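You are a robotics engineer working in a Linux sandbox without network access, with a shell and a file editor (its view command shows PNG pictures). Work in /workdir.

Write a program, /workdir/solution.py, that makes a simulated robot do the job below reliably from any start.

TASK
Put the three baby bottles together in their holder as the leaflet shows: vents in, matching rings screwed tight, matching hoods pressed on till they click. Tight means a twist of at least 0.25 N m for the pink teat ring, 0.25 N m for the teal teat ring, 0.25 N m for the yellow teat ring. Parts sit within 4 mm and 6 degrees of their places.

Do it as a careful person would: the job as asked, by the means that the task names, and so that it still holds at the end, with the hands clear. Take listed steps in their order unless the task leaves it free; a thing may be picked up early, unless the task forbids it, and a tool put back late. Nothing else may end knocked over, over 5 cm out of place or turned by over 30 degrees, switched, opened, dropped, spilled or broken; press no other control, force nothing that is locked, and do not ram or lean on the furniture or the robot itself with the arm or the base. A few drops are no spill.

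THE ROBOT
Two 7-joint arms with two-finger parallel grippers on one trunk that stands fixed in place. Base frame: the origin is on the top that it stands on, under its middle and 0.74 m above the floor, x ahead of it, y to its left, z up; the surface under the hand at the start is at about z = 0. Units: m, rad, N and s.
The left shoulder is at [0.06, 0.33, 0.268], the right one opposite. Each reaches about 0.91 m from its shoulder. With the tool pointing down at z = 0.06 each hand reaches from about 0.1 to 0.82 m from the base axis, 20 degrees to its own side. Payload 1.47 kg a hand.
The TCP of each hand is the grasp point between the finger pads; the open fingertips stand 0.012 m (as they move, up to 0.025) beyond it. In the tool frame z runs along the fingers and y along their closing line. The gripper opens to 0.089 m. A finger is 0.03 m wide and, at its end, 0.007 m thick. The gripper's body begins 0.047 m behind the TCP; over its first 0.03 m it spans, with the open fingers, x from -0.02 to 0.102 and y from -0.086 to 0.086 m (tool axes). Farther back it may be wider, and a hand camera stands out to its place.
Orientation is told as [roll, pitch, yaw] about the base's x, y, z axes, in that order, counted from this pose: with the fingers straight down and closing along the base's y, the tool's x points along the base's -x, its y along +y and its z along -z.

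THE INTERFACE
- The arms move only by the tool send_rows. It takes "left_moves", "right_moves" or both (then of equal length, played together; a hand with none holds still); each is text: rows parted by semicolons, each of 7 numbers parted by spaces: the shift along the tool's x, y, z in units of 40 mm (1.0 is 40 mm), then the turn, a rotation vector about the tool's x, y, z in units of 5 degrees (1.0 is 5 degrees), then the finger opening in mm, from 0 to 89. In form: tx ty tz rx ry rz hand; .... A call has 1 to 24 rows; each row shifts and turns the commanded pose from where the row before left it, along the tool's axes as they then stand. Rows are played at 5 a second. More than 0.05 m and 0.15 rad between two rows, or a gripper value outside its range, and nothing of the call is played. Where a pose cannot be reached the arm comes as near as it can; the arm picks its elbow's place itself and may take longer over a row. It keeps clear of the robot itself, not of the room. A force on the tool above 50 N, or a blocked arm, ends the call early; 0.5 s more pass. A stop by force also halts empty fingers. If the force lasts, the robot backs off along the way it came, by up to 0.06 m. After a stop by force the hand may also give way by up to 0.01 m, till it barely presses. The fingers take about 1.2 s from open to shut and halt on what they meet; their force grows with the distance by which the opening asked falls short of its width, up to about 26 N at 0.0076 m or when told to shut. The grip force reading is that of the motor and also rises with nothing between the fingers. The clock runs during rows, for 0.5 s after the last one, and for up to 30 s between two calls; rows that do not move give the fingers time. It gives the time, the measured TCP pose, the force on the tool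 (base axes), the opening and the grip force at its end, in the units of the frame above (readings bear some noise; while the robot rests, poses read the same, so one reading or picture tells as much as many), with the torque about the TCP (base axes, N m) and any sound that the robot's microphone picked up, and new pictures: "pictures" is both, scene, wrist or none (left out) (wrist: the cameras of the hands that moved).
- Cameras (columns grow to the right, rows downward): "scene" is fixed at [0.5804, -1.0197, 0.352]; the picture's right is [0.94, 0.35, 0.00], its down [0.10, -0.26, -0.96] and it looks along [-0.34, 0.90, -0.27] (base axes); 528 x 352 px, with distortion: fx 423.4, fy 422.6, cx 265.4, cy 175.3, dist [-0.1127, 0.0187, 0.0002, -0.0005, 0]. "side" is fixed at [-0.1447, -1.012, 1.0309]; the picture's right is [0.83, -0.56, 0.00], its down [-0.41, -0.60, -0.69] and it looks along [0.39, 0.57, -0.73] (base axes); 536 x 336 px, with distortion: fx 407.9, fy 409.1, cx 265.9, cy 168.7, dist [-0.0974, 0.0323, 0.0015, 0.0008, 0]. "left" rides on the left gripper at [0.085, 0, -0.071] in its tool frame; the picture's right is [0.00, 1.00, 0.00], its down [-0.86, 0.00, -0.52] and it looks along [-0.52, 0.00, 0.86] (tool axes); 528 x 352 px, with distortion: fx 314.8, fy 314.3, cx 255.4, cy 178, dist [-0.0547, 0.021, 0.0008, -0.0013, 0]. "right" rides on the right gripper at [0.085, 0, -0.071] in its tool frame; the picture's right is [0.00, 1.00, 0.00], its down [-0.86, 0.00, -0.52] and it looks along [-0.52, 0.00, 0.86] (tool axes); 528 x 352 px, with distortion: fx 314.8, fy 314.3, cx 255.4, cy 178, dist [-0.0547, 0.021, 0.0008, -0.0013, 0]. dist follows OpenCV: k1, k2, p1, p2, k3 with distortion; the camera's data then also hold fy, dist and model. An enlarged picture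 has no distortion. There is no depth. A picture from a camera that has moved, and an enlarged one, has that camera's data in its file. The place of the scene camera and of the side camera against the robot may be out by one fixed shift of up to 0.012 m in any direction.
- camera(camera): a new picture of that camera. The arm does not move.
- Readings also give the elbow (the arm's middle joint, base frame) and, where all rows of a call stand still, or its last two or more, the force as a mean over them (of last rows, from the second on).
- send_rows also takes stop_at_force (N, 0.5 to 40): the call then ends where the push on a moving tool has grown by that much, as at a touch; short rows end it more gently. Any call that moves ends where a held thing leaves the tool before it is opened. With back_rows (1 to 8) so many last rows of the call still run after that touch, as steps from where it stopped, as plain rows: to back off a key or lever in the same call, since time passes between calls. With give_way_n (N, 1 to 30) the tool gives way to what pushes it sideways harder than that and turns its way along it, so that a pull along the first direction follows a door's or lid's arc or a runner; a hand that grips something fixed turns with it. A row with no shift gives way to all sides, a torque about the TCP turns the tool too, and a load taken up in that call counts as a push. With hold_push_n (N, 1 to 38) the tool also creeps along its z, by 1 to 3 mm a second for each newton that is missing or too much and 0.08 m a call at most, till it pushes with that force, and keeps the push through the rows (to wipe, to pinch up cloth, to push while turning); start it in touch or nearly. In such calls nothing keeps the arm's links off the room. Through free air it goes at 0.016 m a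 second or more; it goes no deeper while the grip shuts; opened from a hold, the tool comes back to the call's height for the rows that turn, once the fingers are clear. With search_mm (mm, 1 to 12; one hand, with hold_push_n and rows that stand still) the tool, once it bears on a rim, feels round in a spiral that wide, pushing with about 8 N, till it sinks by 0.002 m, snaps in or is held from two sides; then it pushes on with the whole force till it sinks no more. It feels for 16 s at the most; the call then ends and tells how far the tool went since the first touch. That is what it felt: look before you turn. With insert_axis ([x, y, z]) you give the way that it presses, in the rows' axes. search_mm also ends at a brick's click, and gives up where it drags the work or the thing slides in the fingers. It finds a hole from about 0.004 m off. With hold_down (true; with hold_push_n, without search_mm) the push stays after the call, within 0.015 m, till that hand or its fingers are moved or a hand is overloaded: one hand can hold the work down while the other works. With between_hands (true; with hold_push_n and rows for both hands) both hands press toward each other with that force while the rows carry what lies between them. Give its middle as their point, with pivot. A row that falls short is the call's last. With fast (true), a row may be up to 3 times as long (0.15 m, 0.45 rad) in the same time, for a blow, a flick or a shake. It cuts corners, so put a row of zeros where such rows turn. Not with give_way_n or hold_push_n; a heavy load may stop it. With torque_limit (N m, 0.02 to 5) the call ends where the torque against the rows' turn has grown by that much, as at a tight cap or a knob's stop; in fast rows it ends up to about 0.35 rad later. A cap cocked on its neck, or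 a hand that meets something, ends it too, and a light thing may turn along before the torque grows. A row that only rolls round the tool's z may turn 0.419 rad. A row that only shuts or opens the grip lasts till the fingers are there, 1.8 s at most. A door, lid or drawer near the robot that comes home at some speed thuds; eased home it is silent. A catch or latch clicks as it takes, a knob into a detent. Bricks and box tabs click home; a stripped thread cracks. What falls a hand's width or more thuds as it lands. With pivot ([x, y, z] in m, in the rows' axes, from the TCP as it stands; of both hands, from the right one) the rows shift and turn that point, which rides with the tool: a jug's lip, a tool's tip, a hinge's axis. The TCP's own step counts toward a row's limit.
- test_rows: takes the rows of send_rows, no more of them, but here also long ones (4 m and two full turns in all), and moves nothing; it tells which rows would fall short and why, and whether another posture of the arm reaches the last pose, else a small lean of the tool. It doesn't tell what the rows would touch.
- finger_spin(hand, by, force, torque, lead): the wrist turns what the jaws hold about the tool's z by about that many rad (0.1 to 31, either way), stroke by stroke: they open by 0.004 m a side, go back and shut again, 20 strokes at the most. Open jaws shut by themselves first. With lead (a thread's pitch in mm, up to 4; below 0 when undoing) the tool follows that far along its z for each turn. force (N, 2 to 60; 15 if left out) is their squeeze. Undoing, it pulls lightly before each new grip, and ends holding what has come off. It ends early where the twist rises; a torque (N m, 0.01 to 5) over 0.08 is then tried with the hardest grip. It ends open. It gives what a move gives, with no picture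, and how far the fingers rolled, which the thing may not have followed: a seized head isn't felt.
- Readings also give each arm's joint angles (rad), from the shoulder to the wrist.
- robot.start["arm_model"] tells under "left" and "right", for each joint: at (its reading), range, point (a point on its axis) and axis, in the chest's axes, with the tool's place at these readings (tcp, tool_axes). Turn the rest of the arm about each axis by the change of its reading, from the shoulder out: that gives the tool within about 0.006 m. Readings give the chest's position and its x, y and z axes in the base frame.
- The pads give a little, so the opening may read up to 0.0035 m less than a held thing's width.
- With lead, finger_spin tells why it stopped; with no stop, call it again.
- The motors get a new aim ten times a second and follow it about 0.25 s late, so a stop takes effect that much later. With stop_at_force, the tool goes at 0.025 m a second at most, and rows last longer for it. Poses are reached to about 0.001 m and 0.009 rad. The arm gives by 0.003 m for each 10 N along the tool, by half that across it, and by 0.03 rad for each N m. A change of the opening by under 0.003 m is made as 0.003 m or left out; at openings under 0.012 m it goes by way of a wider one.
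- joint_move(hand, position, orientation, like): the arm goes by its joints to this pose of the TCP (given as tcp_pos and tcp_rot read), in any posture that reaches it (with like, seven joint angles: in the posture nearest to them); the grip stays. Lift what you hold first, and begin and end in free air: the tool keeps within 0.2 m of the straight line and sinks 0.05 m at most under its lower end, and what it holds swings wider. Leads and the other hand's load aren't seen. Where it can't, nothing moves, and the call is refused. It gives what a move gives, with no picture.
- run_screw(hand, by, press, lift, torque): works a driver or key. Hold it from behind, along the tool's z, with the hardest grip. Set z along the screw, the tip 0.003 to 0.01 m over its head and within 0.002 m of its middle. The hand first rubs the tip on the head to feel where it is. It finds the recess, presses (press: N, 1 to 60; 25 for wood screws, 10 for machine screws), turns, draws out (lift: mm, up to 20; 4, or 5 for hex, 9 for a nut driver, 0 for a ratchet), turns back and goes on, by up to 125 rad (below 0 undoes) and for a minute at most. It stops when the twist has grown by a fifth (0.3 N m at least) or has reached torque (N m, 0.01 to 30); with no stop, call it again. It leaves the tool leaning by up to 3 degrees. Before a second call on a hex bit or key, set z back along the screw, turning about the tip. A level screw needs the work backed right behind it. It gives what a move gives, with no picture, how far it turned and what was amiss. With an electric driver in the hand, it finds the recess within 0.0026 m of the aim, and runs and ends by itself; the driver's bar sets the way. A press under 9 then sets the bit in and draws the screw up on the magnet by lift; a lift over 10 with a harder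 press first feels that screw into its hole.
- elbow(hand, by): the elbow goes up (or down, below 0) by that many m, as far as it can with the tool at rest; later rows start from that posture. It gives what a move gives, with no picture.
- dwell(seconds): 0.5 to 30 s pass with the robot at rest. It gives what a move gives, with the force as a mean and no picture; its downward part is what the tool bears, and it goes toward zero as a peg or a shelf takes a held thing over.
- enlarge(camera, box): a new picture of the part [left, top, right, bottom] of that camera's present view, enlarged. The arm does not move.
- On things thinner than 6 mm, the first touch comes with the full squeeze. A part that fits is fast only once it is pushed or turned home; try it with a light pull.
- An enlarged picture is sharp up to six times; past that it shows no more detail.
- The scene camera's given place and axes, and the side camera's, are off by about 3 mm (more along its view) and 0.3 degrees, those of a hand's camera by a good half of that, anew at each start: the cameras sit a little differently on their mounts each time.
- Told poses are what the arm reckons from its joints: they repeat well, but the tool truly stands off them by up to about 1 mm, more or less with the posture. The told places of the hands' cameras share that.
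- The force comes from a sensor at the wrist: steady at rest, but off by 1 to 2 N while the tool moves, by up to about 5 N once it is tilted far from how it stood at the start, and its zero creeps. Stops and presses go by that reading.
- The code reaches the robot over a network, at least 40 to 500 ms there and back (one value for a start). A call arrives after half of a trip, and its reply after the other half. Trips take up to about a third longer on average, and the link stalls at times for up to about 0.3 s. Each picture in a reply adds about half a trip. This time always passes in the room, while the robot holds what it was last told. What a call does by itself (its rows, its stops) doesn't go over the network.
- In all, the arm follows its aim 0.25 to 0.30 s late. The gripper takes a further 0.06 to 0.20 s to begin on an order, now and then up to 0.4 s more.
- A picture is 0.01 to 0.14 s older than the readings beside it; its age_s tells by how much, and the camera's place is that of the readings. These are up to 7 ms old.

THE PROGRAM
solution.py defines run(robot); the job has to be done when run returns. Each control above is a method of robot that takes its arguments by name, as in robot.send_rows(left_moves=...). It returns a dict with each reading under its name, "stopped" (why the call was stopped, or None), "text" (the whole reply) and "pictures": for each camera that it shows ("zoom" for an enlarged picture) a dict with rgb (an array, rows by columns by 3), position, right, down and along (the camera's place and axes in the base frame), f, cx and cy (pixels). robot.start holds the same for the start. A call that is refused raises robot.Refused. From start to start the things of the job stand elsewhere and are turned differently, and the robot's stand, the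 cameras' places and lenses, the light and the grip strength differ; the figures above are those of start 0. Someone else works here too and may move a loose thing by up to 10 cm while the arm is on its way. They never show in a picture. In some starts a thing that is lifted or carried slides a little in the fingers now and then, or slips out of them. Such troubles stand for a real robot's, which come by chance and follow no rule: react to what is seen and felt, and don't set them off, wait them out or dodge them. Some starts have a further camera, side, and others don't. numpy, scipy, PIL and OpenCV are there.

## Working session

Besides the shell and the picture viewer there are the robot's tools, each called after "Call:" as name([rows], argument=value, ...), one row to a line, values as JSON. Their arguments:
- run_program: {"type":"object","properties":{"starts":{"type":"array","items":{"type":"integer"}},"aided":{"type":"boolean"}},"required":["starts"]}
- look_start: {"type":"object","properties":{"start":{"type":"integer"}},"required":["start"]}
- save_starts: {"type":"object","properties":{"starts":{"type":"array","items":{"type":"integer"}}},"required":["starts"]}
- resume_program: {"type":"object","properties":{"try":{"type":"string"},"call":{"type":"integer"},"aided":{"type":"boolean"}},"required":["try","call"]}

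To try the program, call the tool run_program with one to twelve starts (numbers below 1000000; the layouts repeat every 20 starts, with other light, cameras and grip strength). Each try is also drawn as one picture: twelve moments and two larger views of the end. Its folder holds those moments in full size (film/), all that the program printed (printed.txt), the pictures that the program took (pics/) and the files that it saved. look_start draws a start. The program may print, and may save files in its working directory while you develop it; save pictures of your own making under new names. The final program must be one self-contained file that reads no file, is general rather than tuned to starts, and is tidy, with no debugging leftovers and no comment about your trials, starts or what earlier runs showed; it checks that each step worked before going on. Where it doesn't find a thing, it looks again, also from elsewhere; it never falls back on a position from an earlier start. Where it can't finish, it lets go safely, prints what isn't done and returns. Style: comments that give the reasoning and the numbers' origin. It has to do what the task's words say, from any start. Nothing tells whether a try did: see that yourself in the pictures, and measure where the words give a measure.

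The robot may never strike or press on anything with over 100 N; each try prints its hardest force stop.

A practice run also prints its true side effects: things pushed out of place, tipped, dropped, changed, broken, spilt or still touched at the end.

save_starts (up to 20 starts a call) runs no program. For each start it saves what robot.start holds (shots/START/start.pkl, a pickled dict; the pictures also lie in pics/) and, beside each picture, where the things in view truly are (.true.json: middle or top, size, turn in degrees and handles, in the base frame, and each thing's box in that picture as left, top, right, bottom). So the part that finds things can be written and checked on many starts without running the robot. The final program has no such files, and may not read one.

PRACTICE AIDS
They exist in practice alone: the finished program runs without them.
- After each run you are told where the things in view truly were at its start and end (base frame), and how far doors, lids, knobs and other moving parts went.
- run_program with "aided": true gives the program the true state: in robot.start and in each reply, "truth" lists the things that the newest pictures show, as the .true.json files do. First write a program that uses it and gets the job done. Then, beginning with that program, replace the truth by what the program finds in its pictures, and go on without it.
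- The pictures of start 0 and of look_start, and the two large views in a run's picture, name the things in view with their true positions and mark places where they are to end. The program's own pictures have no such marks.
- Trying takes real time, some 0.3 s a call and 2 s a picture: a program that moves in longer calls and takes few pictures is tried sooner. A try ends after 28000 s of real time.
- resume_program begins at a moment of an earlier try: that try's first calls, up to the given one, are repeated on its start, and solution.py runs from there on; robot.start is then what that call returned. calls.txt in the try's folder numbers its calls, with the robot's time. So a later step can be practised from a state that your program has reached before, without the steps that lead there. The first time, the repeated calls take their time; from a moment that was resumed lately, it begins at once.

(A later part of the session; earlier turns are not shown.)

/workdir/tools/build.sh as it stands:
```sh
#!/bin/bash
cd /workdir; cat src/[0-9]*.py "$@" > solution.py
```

View /tmp/m104.png

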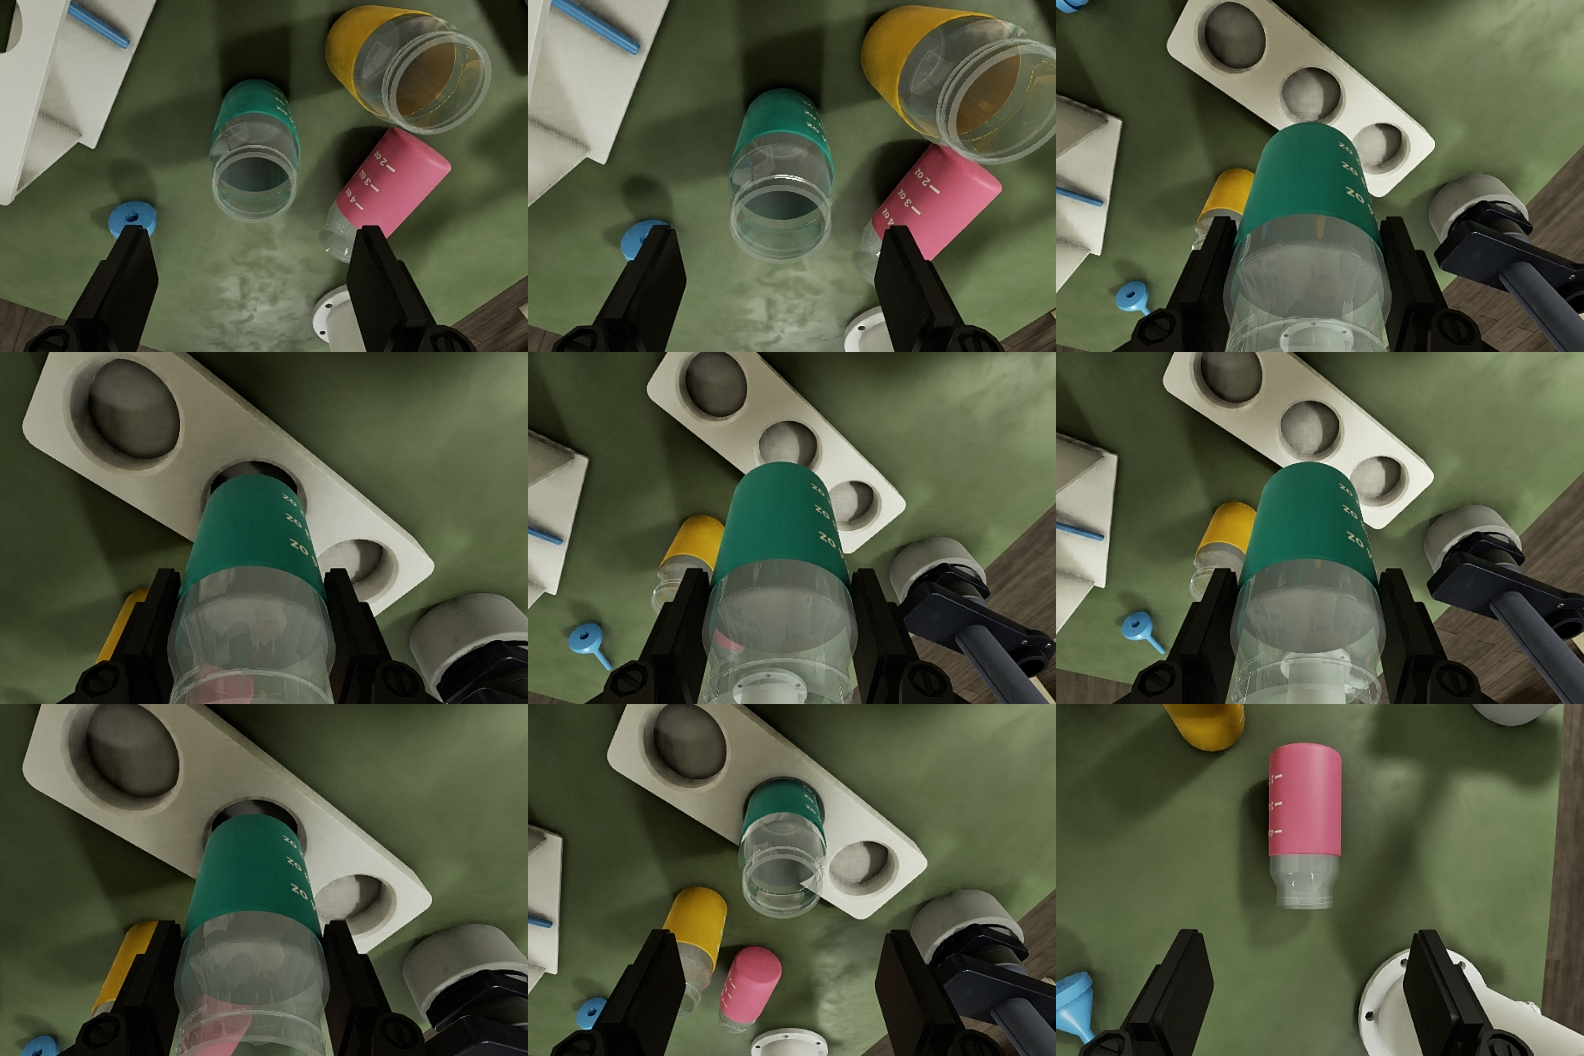

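```bash
cd /workdir; tools/build.sh; cp solution.py /tmp/plain.py; cp solution.py /tmp/sol_049.py; diff /tmp/sol_048.py solution.py; awk 'length>120' solution.py | wc -l; python3 -m pyflakes solution.py 2>&1 | head
```

```text
538c538
< def classify(rgb):
---
> def classify(rgb, shade=1.0):
541c541,542
<     hardly changes: it is about 0.5 for the green table and 0 for white."""
---
>     hardly changes: it is about 0.5 for the green table and 0 for white.
>     shade: the share of their usual brightness that the colours need."""
548c549
<         labels[((hue - low) % 360 < high - low) & (sat > pale) & (val > dark)] = PAINT[colour]
---
>         labels[((hue - low) % 360 < high - low) & (sat > pale) & (val > shade * dark)] = PAINT[colour]
867,868c868,870
< def read_labels(views, holder):
<     """The colours of the holder's wells from the labels on its side, or None if they don't show."""
---
> def read_labels(views, holder, others):
>     """The colours of the holder's wells from the labels on its side, which may lie in deep shadow.
>     None unless the best order has much more for it than the next, in the wells where they differ."""
876,877c878,881
<             labels = view.labels[pixels[:, 1], pixels[:, 0]]
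<             shown[well] += [facing * np.mean(labels == PAINT[colour]) for colour in COLOURS]
---
>             at = pixels[:, 1], pixels[:, 0]
>             labels = classify(view.image[at][None], shade=0.4)[0]
>             in_sight = (view.labels[at] != UNKNOWN) & ~hidden(points, view.position, others)
>             shown[well] += [facing * np.mean(in_sight & (labels == PAINT[colour])) for colour in COLOURS]
879,880c883,884
<     best, second = (shown[range(3), order].sum() for order in ranked[:2])
<     return [COLOURS[i] for i in ranked[0]] if best - second > 0.3 and best > 1.3 * second else None
---
>     best, second = (shown[range(3), order] @ np.not_equal(*ranked[:2]) for order in ranked[:2])
>     return [COLOURS[i] for i in ranked[0]] if best > 0.3 + 2 * second else None
1474a1479,1480
>         others = [thing for thing in self.scene.things() if thing is not holder]
>         holder.order = read_labels(views, holder, others)
1476,1482c1482,1488
<             holder.order = read_labels(views, holder)
<             if holder.order:
<                 return
<             bearings = holder.yaw - side * np.pi / 2 + aside + np.array([0, 0.25, -0.25])
<             label = holder.to_world([0, side * 0.042, 0.016])
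<             views += self.look_at(label, bearings, (0.7, 0.5, 0.35), (0.36, 0.3, 0.44))
<         raise Trouble("the holder's labels can't be read")
---
>             if not holder.order:
>                 bearings = holder.yaw - side * np.pi / 2 + aside + np.array([0, 0.25, -0.25])
>                 label = holder.to_world([0, side * 0.042, 0.016])
>                 views += self.look_at(label, bearings, (0.7, 0.5, 0.35), (0.36, 0.3, 0.44))
>                 holder.order = read_labels(views, holder, others)
>         if not holder.order:
>             raise Trouble("the holder's labels can't be read")
0
python3.13: No module named pyflakes
```

Call:
run_program(starts=[124,111,113,114,115,116,117,118,119,125,130,143])

```text
start 124: the program ran to its end; ended at 1370 s after 618 calls; force stops 0; side effects: none; picture: runs/049_start124/film.png
truly, at the start (base frame, m): bottle holder middle [0.241, -0.053, 0.016], turned 166.0 degrees; pink bottle middle [0.128, 0.127, 0.059], turned 69.0 degrees; vent tube middle [0.47, 0.169, 0.015], turned 85.0 degrees; teal bottle middle [0.313, 0.174, 0.059], turned -22.0 degrees; vent tube middle [0.339, 0.357, 0.013], turned 27.0 degrees; yellow bottle middle [0.271, 0.088, 0.059], turned -82.0 degrees; vent tube middle [0.433, -0.084, 0.013], turned 127.0 degrees; pink teat ring middle [0.361, -0.501, 0.031], turned -38.0 degrees; pink bottle hood middle [0.356, -0.378, 0.026], turned 3.0 degrees; teal teat ring middle [0.489, -0.179, 0.031], turned 131.0 degrees; teal bottle hood middle [0.392, -0.268, 0.026], turned 37.0 degrees; yellow teat ring middle [0.189, -0.513, 0.031], turned 14.0 degrees; yellow bottle hood middle [0.27, -0.262, 0.026], turned -44.0 degrees; vent stand middle [0.457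, 0.164, 0.052], turned -91.0 degrees; leaflet middle [0.688, -0.113, 0.133], turned -90.0 degrees
truly, at the end (base frame, m): bottle holder middle [0.241, -0.053, 0.016], turned 166.0 degrees; pink bottle middle [0.325, -0.073, 0.067], turned 69.0 degrees; vent tube middle [0.47, 0.169, 0.015], turned 85.0 degrees; teal bottle middle [0.242, -0.054, 0.067], turned -23.0 degrees; vent tube middle [0.242, -0.053, 0.083], turned -91.0 degrees; yellow bottle middle [0.157, -0.034, 0.067], turned -97.0 degrees; vent tube middle [0.326, -0.073, 0.083], turned -95.0 degrees; pink teat ring middle [0.325, -0.073, 0.143], turned -152.0 degrees; pink bottle hood middle [0.325, -0.073, 0.155], turned 47.0 degrees; teal teat ring middle [0.242, -0.054, 0.143], turned -73.0 degrees; teal bottle hood middle [0.242, -0.054, 0.155], turned 53.0 degrees; yellow teat ring middle [0.189, -0.513, 0.031], turned 14.0 degrees; yellow bottle hood middle [0.27, -0.262, 0.026], turned -44.0 degrees
Trouble: the blue vent is not where it was.
Trouble: the blue vent can't be reached.
Trouble: the blue vent can't be reached.
Trouble: the blue vent can't be reached.
Trouble: the blue vent can't be reached.
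The pink teat ring is tight, at 0.39 N m.
The teal teat ring is tight, at 0.44 N m.
Not done: yellow: vent in, teat ring screwed tight, hood clicked on.

start 111: the program ran to its end; ended at 1135 s after 639 calls; force stops 0; side effects: none; picture: runs/049_start111/film.png
truly, at the start (base frame, m): bottle holder middle [0.244, 0.009, 0.016], turned -22.0 degrees; pink bottle middle [0.288, 0.204, 0.059], turned 102.0 degrees; vent tube middle [0.473, 0.395, 0.013], turned -102.0 degrees; teal bottle middle [0.19, 0.385, 0.059], turned -153.0 degrees; vent tube middle [0.452, 0.194, 0.015], turned 112.0 degrees; yellow bottle middle [0.428, -0.014, 0.059], turned -178.0 degrees; vent tube middle [0.205, 0.267, 0.013], turned -29.0 degrees; pink teat ring middle [0.456, -0.452, 0.031], turned 113.0 degrees; pink bottle hood middle [0.392, -0.235, 0.026], turned -83.0 degrees; teal teat ring middle [0.249, -0.216, 0.031], turned -143.0 degrees; teal bottle hood middle [0.264, -0.334, 0.026], turned -142.0 degrees; yellow teat ring middle [0.517, -0.332, 0.031], turned -154.0 degrees; yellow bottle hood middle [0.361, -0.383, 0.026], turned -89.0 degrees; vent stand middle [0.415, 0.25, 0.052], turned -90.0 degrees; leaflet middle [0.659, 0.066, 0.133], turned -94.0 degrees
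truly, at the end (base frame, m): bottle holder middle [0.245, 0.009, 0.016], turned -22.0 degrees; pink bottle middle [0.165, 0.041, 0.067], turned 72.0 degrees; vent tube middle [0.325, -0.023, 0.083], turned -125.0 degrees; teal bottle middle [0.245, 0.009, 0.067], turned 118.0 degrees; vent tube middle [0.245, 0.009, 0.083], turned -143.0 degrees; yellow bottle middle [0.325, -0.023, 0.067], turned 167.0 degrees; vent tube middle [0.166, 0.041, 0.083], turned -155.0 degrees; pink teat ring middle [0.165, 0.041, 0.143], turned 60.0 degrees; pink bottle hood middle [0.165, 0.041, 0.155], turned -82.0 degrees; teal teat ring middle [0.245, 0.009, 0.143], turned -16.0 degrees; teal bottle hood middle [0.245, 0.009, 0.155], turned 129.0 degrees; yellow teat ring middle [0.325, -0.023, 0.143], turned 32.0 degrees; yellow bottle hood middle [0.325, -0.023, 0.155], turned -73.0 degrees
The pink teat ring is tight, at 0.43 N m.
The teal teat ring is tight, at 0.36 N m.
The yellow teat ring is tight, at 0.64 N m.
All three bottles are put together.

start 113: the program ran to its end; ended at 1311 s after 735 calls; force stops 0; side effects: none; picture: runs/049_start113/film.png
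truly, at the start (base frame, m): bottle holder middle [0.306, -0.123, 0.016], turned -87.0 degrees; pink bottle middle [0.28, 0.165, 0.059], turned -110.0 degrees; vent tube middle [0.306, 0.086, 0.016], turned 96.0 degrees; teal bottle middle [0.161, 0.25, 0.059], turned -98.0 degrees; vent tube middle [0.497, -0.029, 0.013], turned 15.0 degrees; yellow bottle middle [0.209, 0.065, 0.059], turned 94.0 degrees; vent tube middle [0.413, -0.069, 0.013], turned 139.0 degrees; pink teat ring middle [0.334, -0.477, 0.031], turned -150.0 degrees; pink bottle hood middle [0.444, -0.166, 0.026], turned 162.0 degrees; teal teat ring middle [0.241, -0.514, 0.031], turned -6.0 degrees; teal bottle hood middle [0.501, -0.505, 0.026], turned -60.0 degrees; yellow teat ring middle [0.161, -0.195, 0.031], turned 170.0 degrees; yellow bottle hood middle [0.414, -0.286, 0.026], turned -109.0 degrees; vent stand middle [0.379, 0.149, 0.052], turned -90.0 degrees; leaflet middle [0.662, -0.233, 0.133], turned -88.0 degrees
truly, at the end (base frame, m): bottle holder middle [0.307, -0.123, 0.016], turned -87.0 degrees; pink bottle middle [0.303, -0.037, 0.067], turned -125.0 degrees; vent tube middle [0.312, -0.209, 0.083], turned -78.0 degrees; teal bottle middle [0.307, -0.122, 0.067], turned -122.0 degrees; vent tube middle [0.308, -0.122, 0.083], turned -54.0 degrees; yellow bottle middle [0.312, -0.209, 0.067], turned 79.0 degrees; vent tube middle [0.303, -0.038, 0.083], turned -147.0 degrees; pink teat ring middle [0.303, -0.037, 0.143], turned 98.0 degrees; pink bottle hood middle [0.303, -0.037, 0.155], turned 161.0 degrees; teal teat ring middle [0.307, -0.122, 0.143], turned -104.0 degrees; teal bottle hood middle [0.307, -0.122, 0.155], turned 15.0 degrees; yellow teat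 ring middle [0.312, -0.209, 0.143], turned -31.0 degrees; yellow bottle hood middle [0.312, -0.209, 0.155], turned -65.0 degrees
Trouble: the holder is not in its place.
Trouble: the holder is not in its place.
The pink teat ring is tight, at 0.36 N m.
The teal teat ring is tight, at 0.38 N m.
The yellow teat ring is tight, at 0.48 N m.
All three bottles are put together.

start 114: the program ran to its end; ended at 1083 s after 625 calls; force stops 0; side effects: none; picture: runs/049_start114/film.png
truly, at the start (base frame, m): bottle holder middle [0.332, 0.096, 0.016], turned -89.0 degrees; pink bottle middle [0.266, 0.339, 0.059], turned -55.0 degrees; vent tube middle [0.466, 0.358, 0.013], turned 138.0 degrees; teal bottle middle [0.236, 0.484, 0.059], turned 162.0 degrees; vent tube middle [0.431, 0.517, 0.013], turned 92.0 degrees; yellow bottle middle [0.483, 0.221, 0.059], turned -149.0 degrees; vent tube middle [0.229, 0.132, 0.013], turned -128.0 degrees; pink teat ring middle [0.261, -0.321, 0.031], turned -140.0 degrees; pink bottle hood middle [0.29, -0.088, 0.026], turned -83.0 degrees; teal teat ring middle [0.093, -0.187, 0.031], turned -40.0 degrees; teal bottle hood middle [0.435, -0.333, 0.026], turned -72.0 degrees; yellow teat ring middle [0.261, -0.19, 0.031], turned -3.0 degrees; yellow bottle hood middle [0.456, 0.024, 0.026], turned 145.0 degrees; vent stand middle [0.382, 0.394, 0.052], turned -89.0 degrees; leaflet middle [0.674, 0.131, 0.133], turned -87.0 degrees
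truly, at the end (base frame, m): bottle holder middle [0.332, 0.096, 0.016], turned -89.0 degrees; pink bottle middle [0.331, 0.182, 0.067], turned -85.0 degrees; vent tube middle [0.332, 0.096, 0.083], turned -125.0 degrees; teal bottle middle [0.332, 0.096, 0.067], turned 78.0 degrees; vent tube middle [0.333, 0.009, 0.083], turned -90.0 degrees; yellow bottle middle [0.333, 0.009, 0.067], turned -179.0 degrees; vent tube middle [0.331, 0.182, 0.083], turned -108.0 degrees; pink teat ring middle [0.331, 0.182, 0.143], turned -26.0 degrees; pink bottle hood middle [0.331, 0.182, 0.155], turned -54.0 degrees; teal teat ring middle [0.332, 0.096, 0.143], turned 27.0 degrees; teal bottle hood middle [0.332, 0.096, 0.155], turned -13.0 degrees; yellow teat ring middle [0.333, 0.009, 0.143], turned -161.0 degrees; yellow bottle hood middle [0.333, 0.009, 0.155], turned 130.0 degrees
The pink teat ring is tight, at 0.39 N m.
The teal teat ring is tight, at 0.59 N m.
The yellow teat ring is tight, at 0.47 N m.
All three bottles are put together.

start 115: the program ran to its end; ended at 1152 s after 636 calls; force stops 0; side effects: none; picture: runs/049_start115/film.png
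truly, at the start (base frame, m): bottle holder middle [0.134, -0.037, 0.016], turned 84.0 degrees; pink bottle middle [0.205, 0.344, 0.059], turned 56.0 degrees; vent tube middle [0.341, 0.334, 0.013], turned -38.0 degrees; teal bottle middle [0.139, 0.225, 0.059], turned 168.0 degrees; vent tube middle [0.358, -0.007, 0.013], turned -36.0 degrees; yellow bottle middle [0.273, -0.077, 0.059], turned 96.0 degrees; vent tube middle [0.284, -0.156, 0.013], turned 94.0 degrees; pink teat ring middle [0.28, -0.559, 0.031], turned 25.0 degrees; pink bottle hood middle [0.175, -0.578, 0.026], turned -39.0 degrees; teal teat ring middle [0.22, -0.291, 0.031], turned -162.0 degrees; teal bottle hood middle [0.477, -0.512, 0.026], turned 115.0 degrees; yellow teat ring middle [0.168, -0.469, 0.031], turned -148.0 degrees; yellow bottle hood middle [0.35, -0.377, 0.026], turned 173.0 degrees; leaflet middle [0.563, -0.094, 0.133], turned -85.0 degrees; vent stand middle [0.349, 0.185, 0.052], turned -100.0 degrees
truly, at the end (base frame, m): bottle holder middle [0.134, -0.037, 0.016], turned 84.0 degrees; pink bottle middle [0.126, -0.122, 0.067], turned 26.0 degrees; vent tube middle [0.143, 0.05, 0.083], turned -154.0 degrees; teal bottle middle [0.135, -0.036, 0.067], turned -101.0 degrees; yellow bottle middle [0.144, 0.05, 0.067], turned 51.0 degrees; vent tube middle [0.126, -0.122, 0.083], turned -97.0 degrees; pink teat ring middle [0.126, -0.122, 0.143], turned -42.0 degrees; pink bottle hood middle [0.126, -0.122, 0.155], turned 96.0 degrees; teal teat ring middle [0.135, -0.036, 0.143], turned 39.0 degrees; teal bottle hood middle [0.135, -0.036, 0.155], turned -139.0 degrees; yellow teat ring middle [0.144, 0.05, 0.143], turned 160.0 degrees; yellow bottle hood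 middle [0.144, 0.05, 0.155], turned -97.0 degrees
The pink teat ring is tight, at 0.42 N m.
The teal teat ring is tight, at 0.37 N m.
The yellow teat ring is tight, at 0.40 N m.
All three bottles are put together.

start 116: the program ran to its end; ended at 1061 s after 632 calls; force stops 0; side effects: none; picture: runs/049_start116/film.png
truly, at the start (base frame, m): bottle holder middle [0.29, -0.171, 0.016], turned 96.0 degrees; pink bottle middle [0.18, -0.022, 0.059], turned 94.0 degrees; vent tube middle [0.121, 0.153, 0.013], turned -128.0 degrees; teal bottle middle [0.153, 0.092, 0.059], turned 112.0 degrees; vent tube middle [0.526, 0.135, 0.013], turned 105.0 degrees; yellow bottle middle [0.458, -0.11, 0.059], turned 107.0 degrees; vent tube middle [0.271, 0.325, 0.013], turned -177.0 degrees; pink teat ring middle [0.465, -0.444, 0.031], turned 84.0 degrees; pink bottle hood middle [0.42, -0.339, 0.026], turned 15.0 degrees; teal teat ring middle [0.275, -0.411, 0.031], turned 130.0 degrees; teal bottle hood middle [0.456, -0.235, 0.026], turned -33.0 degrees; yellow teat ring middle [0.538, -0.568, 0.031], turned 119.0 degrees; yellow bottle hood middle [0.378, -0.565, 0.026], turned 88.0 degrees; vent stand middle [0.397, 0.134, 0.052], turned -91.0 degrees; leaflet middle [0.635, -0.199, 0.133], turned -96.0 degrees
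truly, at the end (base frame, m): bottle holder middle [0.291, -0.171, 0.016], turned 96.0 degrees; pink bottle middle [0.301, -0.256, 0.067], turned 121.0 degrees; vent tube middle [0.291, -0.171, 0.083], turned -46.0 degrees; teal bottle middle [0.291, -0.171, 0.067], turned 111.0 degrees; vent tube middle [0.282, -0.085, 0.083], turned -175.0 degrees; yellow bottle middle [0.283, -0.085, 0.067], turned 92.0 degrees; vent tube middle [0.301, -0.256, 0.083], turned -60.0 degrees; pink teat ring middle [0.301, -0.256, 0.143], turned -61.0 degrees; pink bottle hood middle [0.301, -0.256, 0.155], turned 75.0 degrees; teal teat ring middle [0.291, -0.171, 0.143], turned 17.0 degrees; teal bottle hood middle [0.291, -0.171, 0.155], turned 13.0 degrees; yellow teat ring middle [0.283, -0.085, 0.143], turned 8.0 degrees; yellow bottle hood middle [0.283, -0.085, 0.155], turned -169.0 degrees
The pink teat ring is tight, at 0.47 N m.
The teal teat ring is tight, at 0.37 N m.
The yellow teat ring is tight, at 0.50 N m.
All three bottles are put together.

start 117: the program ran to its end; ended at 1134 s after 628 calls; force stops 0; side effects: none; picture: runs/049_start117/film.png
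truly, at the start (base frame, m): bottle holder middle [0.341, -0.014, 0.016], turned 99.0 degrees; pink bottle middle [0.267, 0.331, 0.059], turned 38.0 degrees; vent tube middle [0.118, 0.453, 0.013], turned -143.0 degrees; teal bottle middle [0.178, 0.419, 0.059], turned -90.0 degrees; vent tube middle [0.396, 0.489, 0.013], turned -40.0 degrees; yellow bottle middle [0.209, 0.13, 0.059], turned -133.0 degrees; vent tube middle [0.462, -0.024, 0.013], turned 88.0 degrees; pink teat ring middle [0.329, -0.328, 0.031], turned -129.0 degrees; pink bottle hood middle [0.169, 0.01, 0.026], turned -26.0 degrees; teal teat ring middle [0.303, -0.216, 0.031], turned -5.0 degrees; teal bottle hood middle [0.373, -0.467, 0.026], turned -68.0 degrees; yellow teat ring middle [0.437, -0.209, 0.031], turned 143.0 degrees; yellow bottle hood middle [0.49, 0.052, 0.026], turned 153.0 degrees; vent stand middle [0.415, 0.3, 0.052], turned -90.0 degrees; leaflet middle [0.658, 0.014, 0.133], turned -92.0 degrees
truly, at the end (base frame, m): bottle holder middle [0.341, -0.014, 0.016], turned 99.0 degrees; pink bottle middle [0.355, -0.1, 0.067], turned -23.0 degrees; vent tube middle [0.33, 0.072, 0.083], turned -138.0 degrees; teal bottle middle [0.342, -0.013, 0.067], turned -180.0 degrees; vent tube middle [0.342, -0.013, 0.083], turned 109.0 degrees; yellow bottle middle [0.33, 0.071, 0.067], turned -132.0 degrees; vent tube middle [0.355, -0.099, 0.083], turned -69.0 degrees; pink teat ring middle [0.355, -0.1, 0.143], turned 89.0 degrees; pink bottle hood middle [0.355, -0.1, 0.155], turned -26.0 degrees; teal teat ring middle [0.342, -0.013, 0.143], turned -178.0 degrees; teal bottle hood middle [0.342, -0.013, 0.155], turned 7.0 degrees; yellow teat ring middle [0.33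, 0.071, 0.143], turned -30.0 degrees; yellow bottle hood middle [0.33, 0.071, 0.155], turned 154.0 degrees
The pink teat ring is tight, at 0.37 N m.
The teal teat ring is tight, at 0.36 N m.
The yellow teat ring is tight, at 0.56 N m.
All three bottles are put together.

start 118: the program ran to its end; ended at 1017 s after 640 calls; force stops 0; side effects: none; picture: runs/049_start118/film.png
truly, at the start (base frame, m): bottle holder middle [0.209, -0.065, 0.016], turned 55.0 degrees; pink bottle middle [0.268, 0.286, 0.059], turned -79.0 degrees; vent tube middle [0.417, 0.085, 0.013], turned -97.0 degrees; teal bottle middle [0.22, 0.406, 0.059], turned 146.0 degrees; vent tube middle [0.511, 0.003, 0.013], turned -58.0 degrees; yellow bottle middle [0.438, 0.439, 0.059], turned 41.0 degrees; vent tube middle [0.283, 0.171, 0.013], turned -128.0 degrees; pink teat ring middle [0.308, -0.317, 0.031], turned -17.0 degrees; pink bottle hood middle [0.195, -0.264, 0.026], turned 136.0 degrees; teal teat ring middle [0.404, -0.142, 0.031], turned 167.0 degrees; teal bottle hood middle [0.474, -0.483, 0.026], turned 83.0 degrees; yellow teat ring middle [0.578, -0.283, 0.031], turned -56.0 degrees; yellow bottle hood middle [0.446, -0.271, 0.026], turned -6.0 degrees; vent stand middle [0.415, 0.25, 0.052], turned -90.0 degrees; leaflet middle [0.669, 0.016, 0.133], turned -92.0 degrees
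truly, at the end (base frame, m): bottle holder middle [0.209, -0.065, 0.016], turned 55.0 degrees; pink bottle middle [0.16, -0.135, 0.067], turned -48.0 degrees; vent tube middle [0.21, -0.066, 0.083], turned -1.0 degrees; teal bottle middle [0.21, -0.065, 0.067], turned 25.0 degrees; vent tube middle [0.26, 0.004, 0.083], turned -155.0 degrees; yellow bottle middle [0.259, 0.005, 0.067], turned -47.0 degrees; vent tube middle [0.16, -0.135, 0.083], turned -49.0 degrees; pink teat ring middle [0.16, -0.135, 0.143], turned 66.0 degrees; pink bottle hood middle [0.16, -0.135, 0.155], turned 167.0 degrees; teal teat ring middle [0.21, -0.065, 0.143], turned -52.0 degrees; teal bottle hood middle [0.21, -0.065, 0.155], turned 156.0 degrees; yellow teat ring middle [0.259, 0.005, 0.143], turned 168.0 degrees; yellow bottle hood middle [0.259, 0.005, 0.155], turned 112.0 degrees
The pink teat ring is tight, at 0.46 N m.
The teal teat ring is tight, at 0.48 N m.
The yellow teat ring is tight, at 0.54 N m.
Trouble: the yellow hood has slipped out.
All three bottles are put together.

start 119: the program ran to its end; ended at 1424 s after 779 calls; force stops 0; side effects: none; picture: runs/049_start119/film.png
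truly, at the start (base frame, m): bottle holder middle [0.321, -0.133, 0.016], turned -88.0 degrees; pink bottle middle [0.327, 0.181, 0.059], turned -150.0 degrees; vent tube middle [0.44, 0.298, 0.013], turned -92.0 degrees; teal bottle middle [0.241, 0.276, 0.059], turned 103.0 degrees; vent tube middle [0.287, 0.062, 0.013], turned -29.0 degrees; yellow bottle middle [0.465, -0.065, 0.059], turned -100.0 degrees; vent tube middle [0.174, 0.059, 0.013], turned 123.0 degrees; pink teat ring middle [0.417, -0.466, 0.031], turned 175.0 degrees; pink bottle hood middle [0.211, -0.339, 0.026], turned 110.0 degrees; teal teat ring middle [0.402, -0.329, 0.031], turned 105.0 degrees; teal bottle hood middle [0.272, -0.459, 0.026], turned -50.0 degrees; yellow teat ring middle [0.18, -0.188, 0.031], turned 59.0 degrees; yellow bottle hood middle [0.497, -0.279, 0.026], turned 150.0 degrees; vent stand middle [0.444, 0.176, 0.052], turned -82.0 degrees; leaflet middle [0.669, -0.201, 0.133], turned -92.0 degrees
truly, at the end (base frame, m): bottle holder middle [0.322, -0.133, 0.016], turned -88.0 degrees; pink bottle middle [0.32, -0.046, 0.067], turned 179.0 degrees; vent tube middle [0.325, -0.218, 0.083], turned -64.0 degrees; teal bottle middle [0.322, -0.132, 0.067], turned 58.0 degrees; vent tube middle [0.323, -0.132, 0.083], turned -77.0 degrees; yellow bottle middle [0.325, -0.219, 0.067], turned -115.0 degrees; vent tube middle [0.319, -0.046, 0.083], turned -91.0 degrees; pink teat ring middle [0.32, -0.046, 0.143], turned 48.0 degrees; pink bottle hood middle [0.32, -0.046, 0.155], turned 155.0 degrees; teal teat ring middle [0.322, -0.132, 0.143], turned -39.0 degrees; teal bottle hood middle [0.322, -0.132, 0.155], turned -115.0 degrees; yellow teat ring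 middle [0.325, -0.219, 0.143], turned -129.0 degrees; yellow bottle hood middle [0.325, -0.219, 0.155], turned -151.0 degrees
The pink teat ring is tight, at 0.36 N m.
The teal teat ring is tight, at 0.38 N m.
Trouble: the yellow teat ring is not where it was.
The yellow teat ring is tight, at 0.42 N m.
Trouble: the right arm was stopped: stopped (right hand): the held thing left the tool; the commanded pose is now the measured one.
Trouble: the teal hood has slipped out.
All three bottles are put together.

start 125: the program ran to its end; ended at 1196 s after 658 calls; force stops 0; side effects: none; picture: runs/049_start125/film.png
truly, at the start (base frame, m): bottle holder middle [0.243, -0.146, 0.016], turned -89.0 degrees; pink bottle middle [0.126, -0.07, 0.059], turned -7.0 degrees; vent tube middle [0.394, -0.057, 0.013], turned -34.0 degrees; teal bottle middle [0.329, 0.35, 0.059], turned 161.0 degrees; vent tube middle [0.214, 0.166, 0.013], turned -11.0 degrees; yellow bottle middle [0.031, 0.109, 0.059], turned -173.0 degrees; vent tube middle [0.475, -0.025, 0.013], turned -5.0 degrees; pink teat ring middle [0.088, -0.431, 0.031], turned -138.0 degrees; pink bottle hood middle [0.261, -0.458, 0.026], turned -81.0 degrees; teal teat ring middle [0.438, -0.315, 0.031], turned -55.0 degrees; teal bottle hood middle [0.354, -0.571, 0.026], turned 59.0 degrees; yellow teat ring middle [0.427, -0.42, 0.031], turned -108.0 degrees; yellow bottle hood middle [0.127, -0.208, 0.026], turned -135.0 degrees; vent stand middle [0.376, 0.108, 0.052], turned -93.0 degrees; leaflet middle [0.625, -0.078, 0.133], turned -85.0 degrees
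truly, at the end (base frame, m): bottle holder middle [0.243, -0.146, 0.016], turned -89.0 degrees; pink bottle middle [0.242, -0.059, 0.067], turned 22.0 degrees; vent tube middle [0.244, -0.146, 0.083], turned -91.0 degrees; teal bottle middle [0.244, -0.146, 0.067], turned 85.0 degrees; vent tube middle [0.242, -0.06, 0.083], turned -89.0 degrees; yellow bottle middle [0.246, -0.232, 0.067], turned -7.0 degrees; vent tube middle [0.246, -0.232, 0.083], turned -159.0 degrees; pink teat ring middle [0.242, -0.059, 0.143], turned 169.0 degrees; pink bottle hood middle [0.242, -0.059, 0.155], turned 8.0 degrees; teal teat ring middle [0.244, -0.146, 0.143], turned 161.0 degrees; teal bottle hood middle [0.244, -0.146, 0.155], turned 148.0 degrees; yellow teat ring middle [0.246, -0.232, 0.143], turned 126.0 degrees; yellow bottle hood middle [0.246, -0.232, 0.155], turned -139.0 degrees
The pink teat ring is tight, at 0.48 N m.
The teal teat ring is tight, at 0.53 N m.
The yellow teat ring is tight, at 0.42 N m.
All three bottles are put together.

start 130: the program ran to its end; ended at 1158 s after 686 calls; force stops 0; side effects: none; picture: runs/049_start130/film.png
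truly, at the start (base frame, m): bottle holder middle [0.307, -0.135, 0.016], turned -92.0 degrees; pink bottle middle [0.161, 0.149, 0.059], turned 28.0 degrees; vent tube middle [0.299, 0.055, 0.013], turned -174.0 degrees; teal bottle middle [0.283, 0.306, 0.059], turned 6.0 degrees; vent tube middle [0.488, -0.034, 0.013], turned -80.0 degrees; yellow bottle middle [0.168, -0.188, 0.059], turned -180.0 degrees; vent tube middle [0.383, 0.012, 0.013], turned 92.0 degrees; pink teat ring middle [0.142, -0.437, 0.031], turned 159.0 degrees; pink bottle hood middle [0.368, -0.367, 0.026], turned 136.0 degrees; teal teat ring middle [0.567, -0.503, 0.031], turned 75.0 degrees; teal bottle hood middle [0.253, -0.481, 0.026], turned -127.0 degrees; yellow teat ring middle [0.433, -0.226, 0.031], turned 36.0 degrees; yellow bottle hood middle [0.193, -0.267, 0.026], turned -79.0 degrees; leaflet middle [0.672, -0.111, 0.133], turned -86.0 degrees; vent stand middle [0.416, 0.142, 0.052], turned -92.0 degrees
truly, at the end (base frame, m): bottle holder middle [0.307, -0.135, 0.016], turned -92.0 degrees; pink bottle middle [0.31, -0.048, 0.067], turned 103.0 degrees; vent tube middle [0.31, -0.048, 0.083], turned -10.0 degrees; teal bottle middle [0.308, -0.134, 0.067], turned 6.0 degrees; vent tube middle [0.308, -0.134, 0.083], turned -61.0 degrees; yellow bottle middle [0.304, -0.22, 0.067], turned -178.0 degrees; vent tube middle [0.304, -0.22, 0.083], turned -67.0 degrees; pink teat ring middle [0.31, -0.048, 0.143], turned 75.0 degrees; pink bottle hood middle [0.31, -0.048, 0.155], turned -176.0 degrees; teal teat ring middle [0.308, -0.134, 0.143], turned -38.0 degrees; teal bottle hood middle [0.308, -0.134, 0.155], turned -39.0 degrees; yellow teat ring middle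 [0.304, -0.22, 0.143], turned -150.0 degrees; yellow bottle hood middle [0.304, -0.22, 0.155], turned 116.0 degrees
Trouble: something has been moved.
The pink teat ring is tight, at 0.52 N m.
The teal teat ring is tight, at 0.49 N m.
The yellow teat ring is tight, at 0.44 N m.
All three bottles are put together.

start 143: the program ran to its end; ended at 1279 s after 697 calls; force stops 0; side effects: none; picture: runs/049_start143/film.png
truly, at the start (base frame, m): bottle holder middle [0.315, -0.122, 0.016], turned 91.0 degrees; pink bottle middle [0.456, -0.107, 0.059], turned -134.0 degrees; vent tube middle [0.436, -0.002, 0.013], turned -106.0 degrees; teal bottle middle [0.363, 0.359, 0.059], turned 26.0 degrees; vent tube middle [0.29, 0.228, 0.013], turned -146.0 degrees; yellow bottle middle [0.203, -0.047, 0.059], turned 41.0 degrees; vent tube middle [0.254, 0.156, 0.013], turned 89.0 degrees; pink teat ring middle [0.15, -0.156, 0.031], turned 58.0 degrees; pink bottle hood middle [0.449, -0.252, 0.026], turned 90.0 degrees; teal teat ring middle [0.358, -0.361, 0.031], turned -109.0 degrees; teal bottle hood middle [0.498, -0.36, 0.026], turned 177.0 degrees; yellow teat ring middle [0.195, -0.314, 0.031], turned -13.0 degrees; yellow bottle hood middle [0.129, -0.523, 0.026], turned -97.0 degrees; vent stand middle [0.415, 0.15, 0.052], turned -90.0 degrees; leaflet middle [0.68, -0.159, 0.133], turned -92.0 degrees
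truly, at the end (base frame, m): bottle holder middle [0.315, -0.122, 0.016], turned 91.0 degrees; pink bottle middle [0.317, -0.208, 0.067], turned -149.0 degrees; vent tube middle [0.315, -0.036, 0.083], turned -97.0 degrees; teal bottle middle [0.316, -0.121, 0.067], turned -34.0 degrees; vent tube middle [0.316, -0.121, 0.083], turned -75.0 degrees; yellow bottle middle [0.315, -0.036, 0.067], turned 56.0 degrees; vent tube middle [0.318, -0.207, 0.083], turned -72.0 degrees; pink teat ring middle [0.317, -0.208, 0.143], turned -144.0 degrees; pink bottle hood middle [0.317, -0.208, 0.155], turned -144.0 degrees; teal teat ring middle [0.316, -0.121, 0.143], turned 108.0 degrees; teal bottle hood middle [0.316, -0.121, 0.155], turned -138.0 degrees; yellow teat ring middle [0.315, -0.036, 0.143], turned -155.0 degrees; yellow bottle hood middle [0.315, -0.036, 0.155], turned 34.0 degrees
The pink teat ring is tight, at 0.40 N m.
The teal teat ring is tight, at 0.48 N m.
The yellow teat ring is tight, at 0.41 N m.
Trouble: the pink hood is not where it was.
All three bottles are put together.
```

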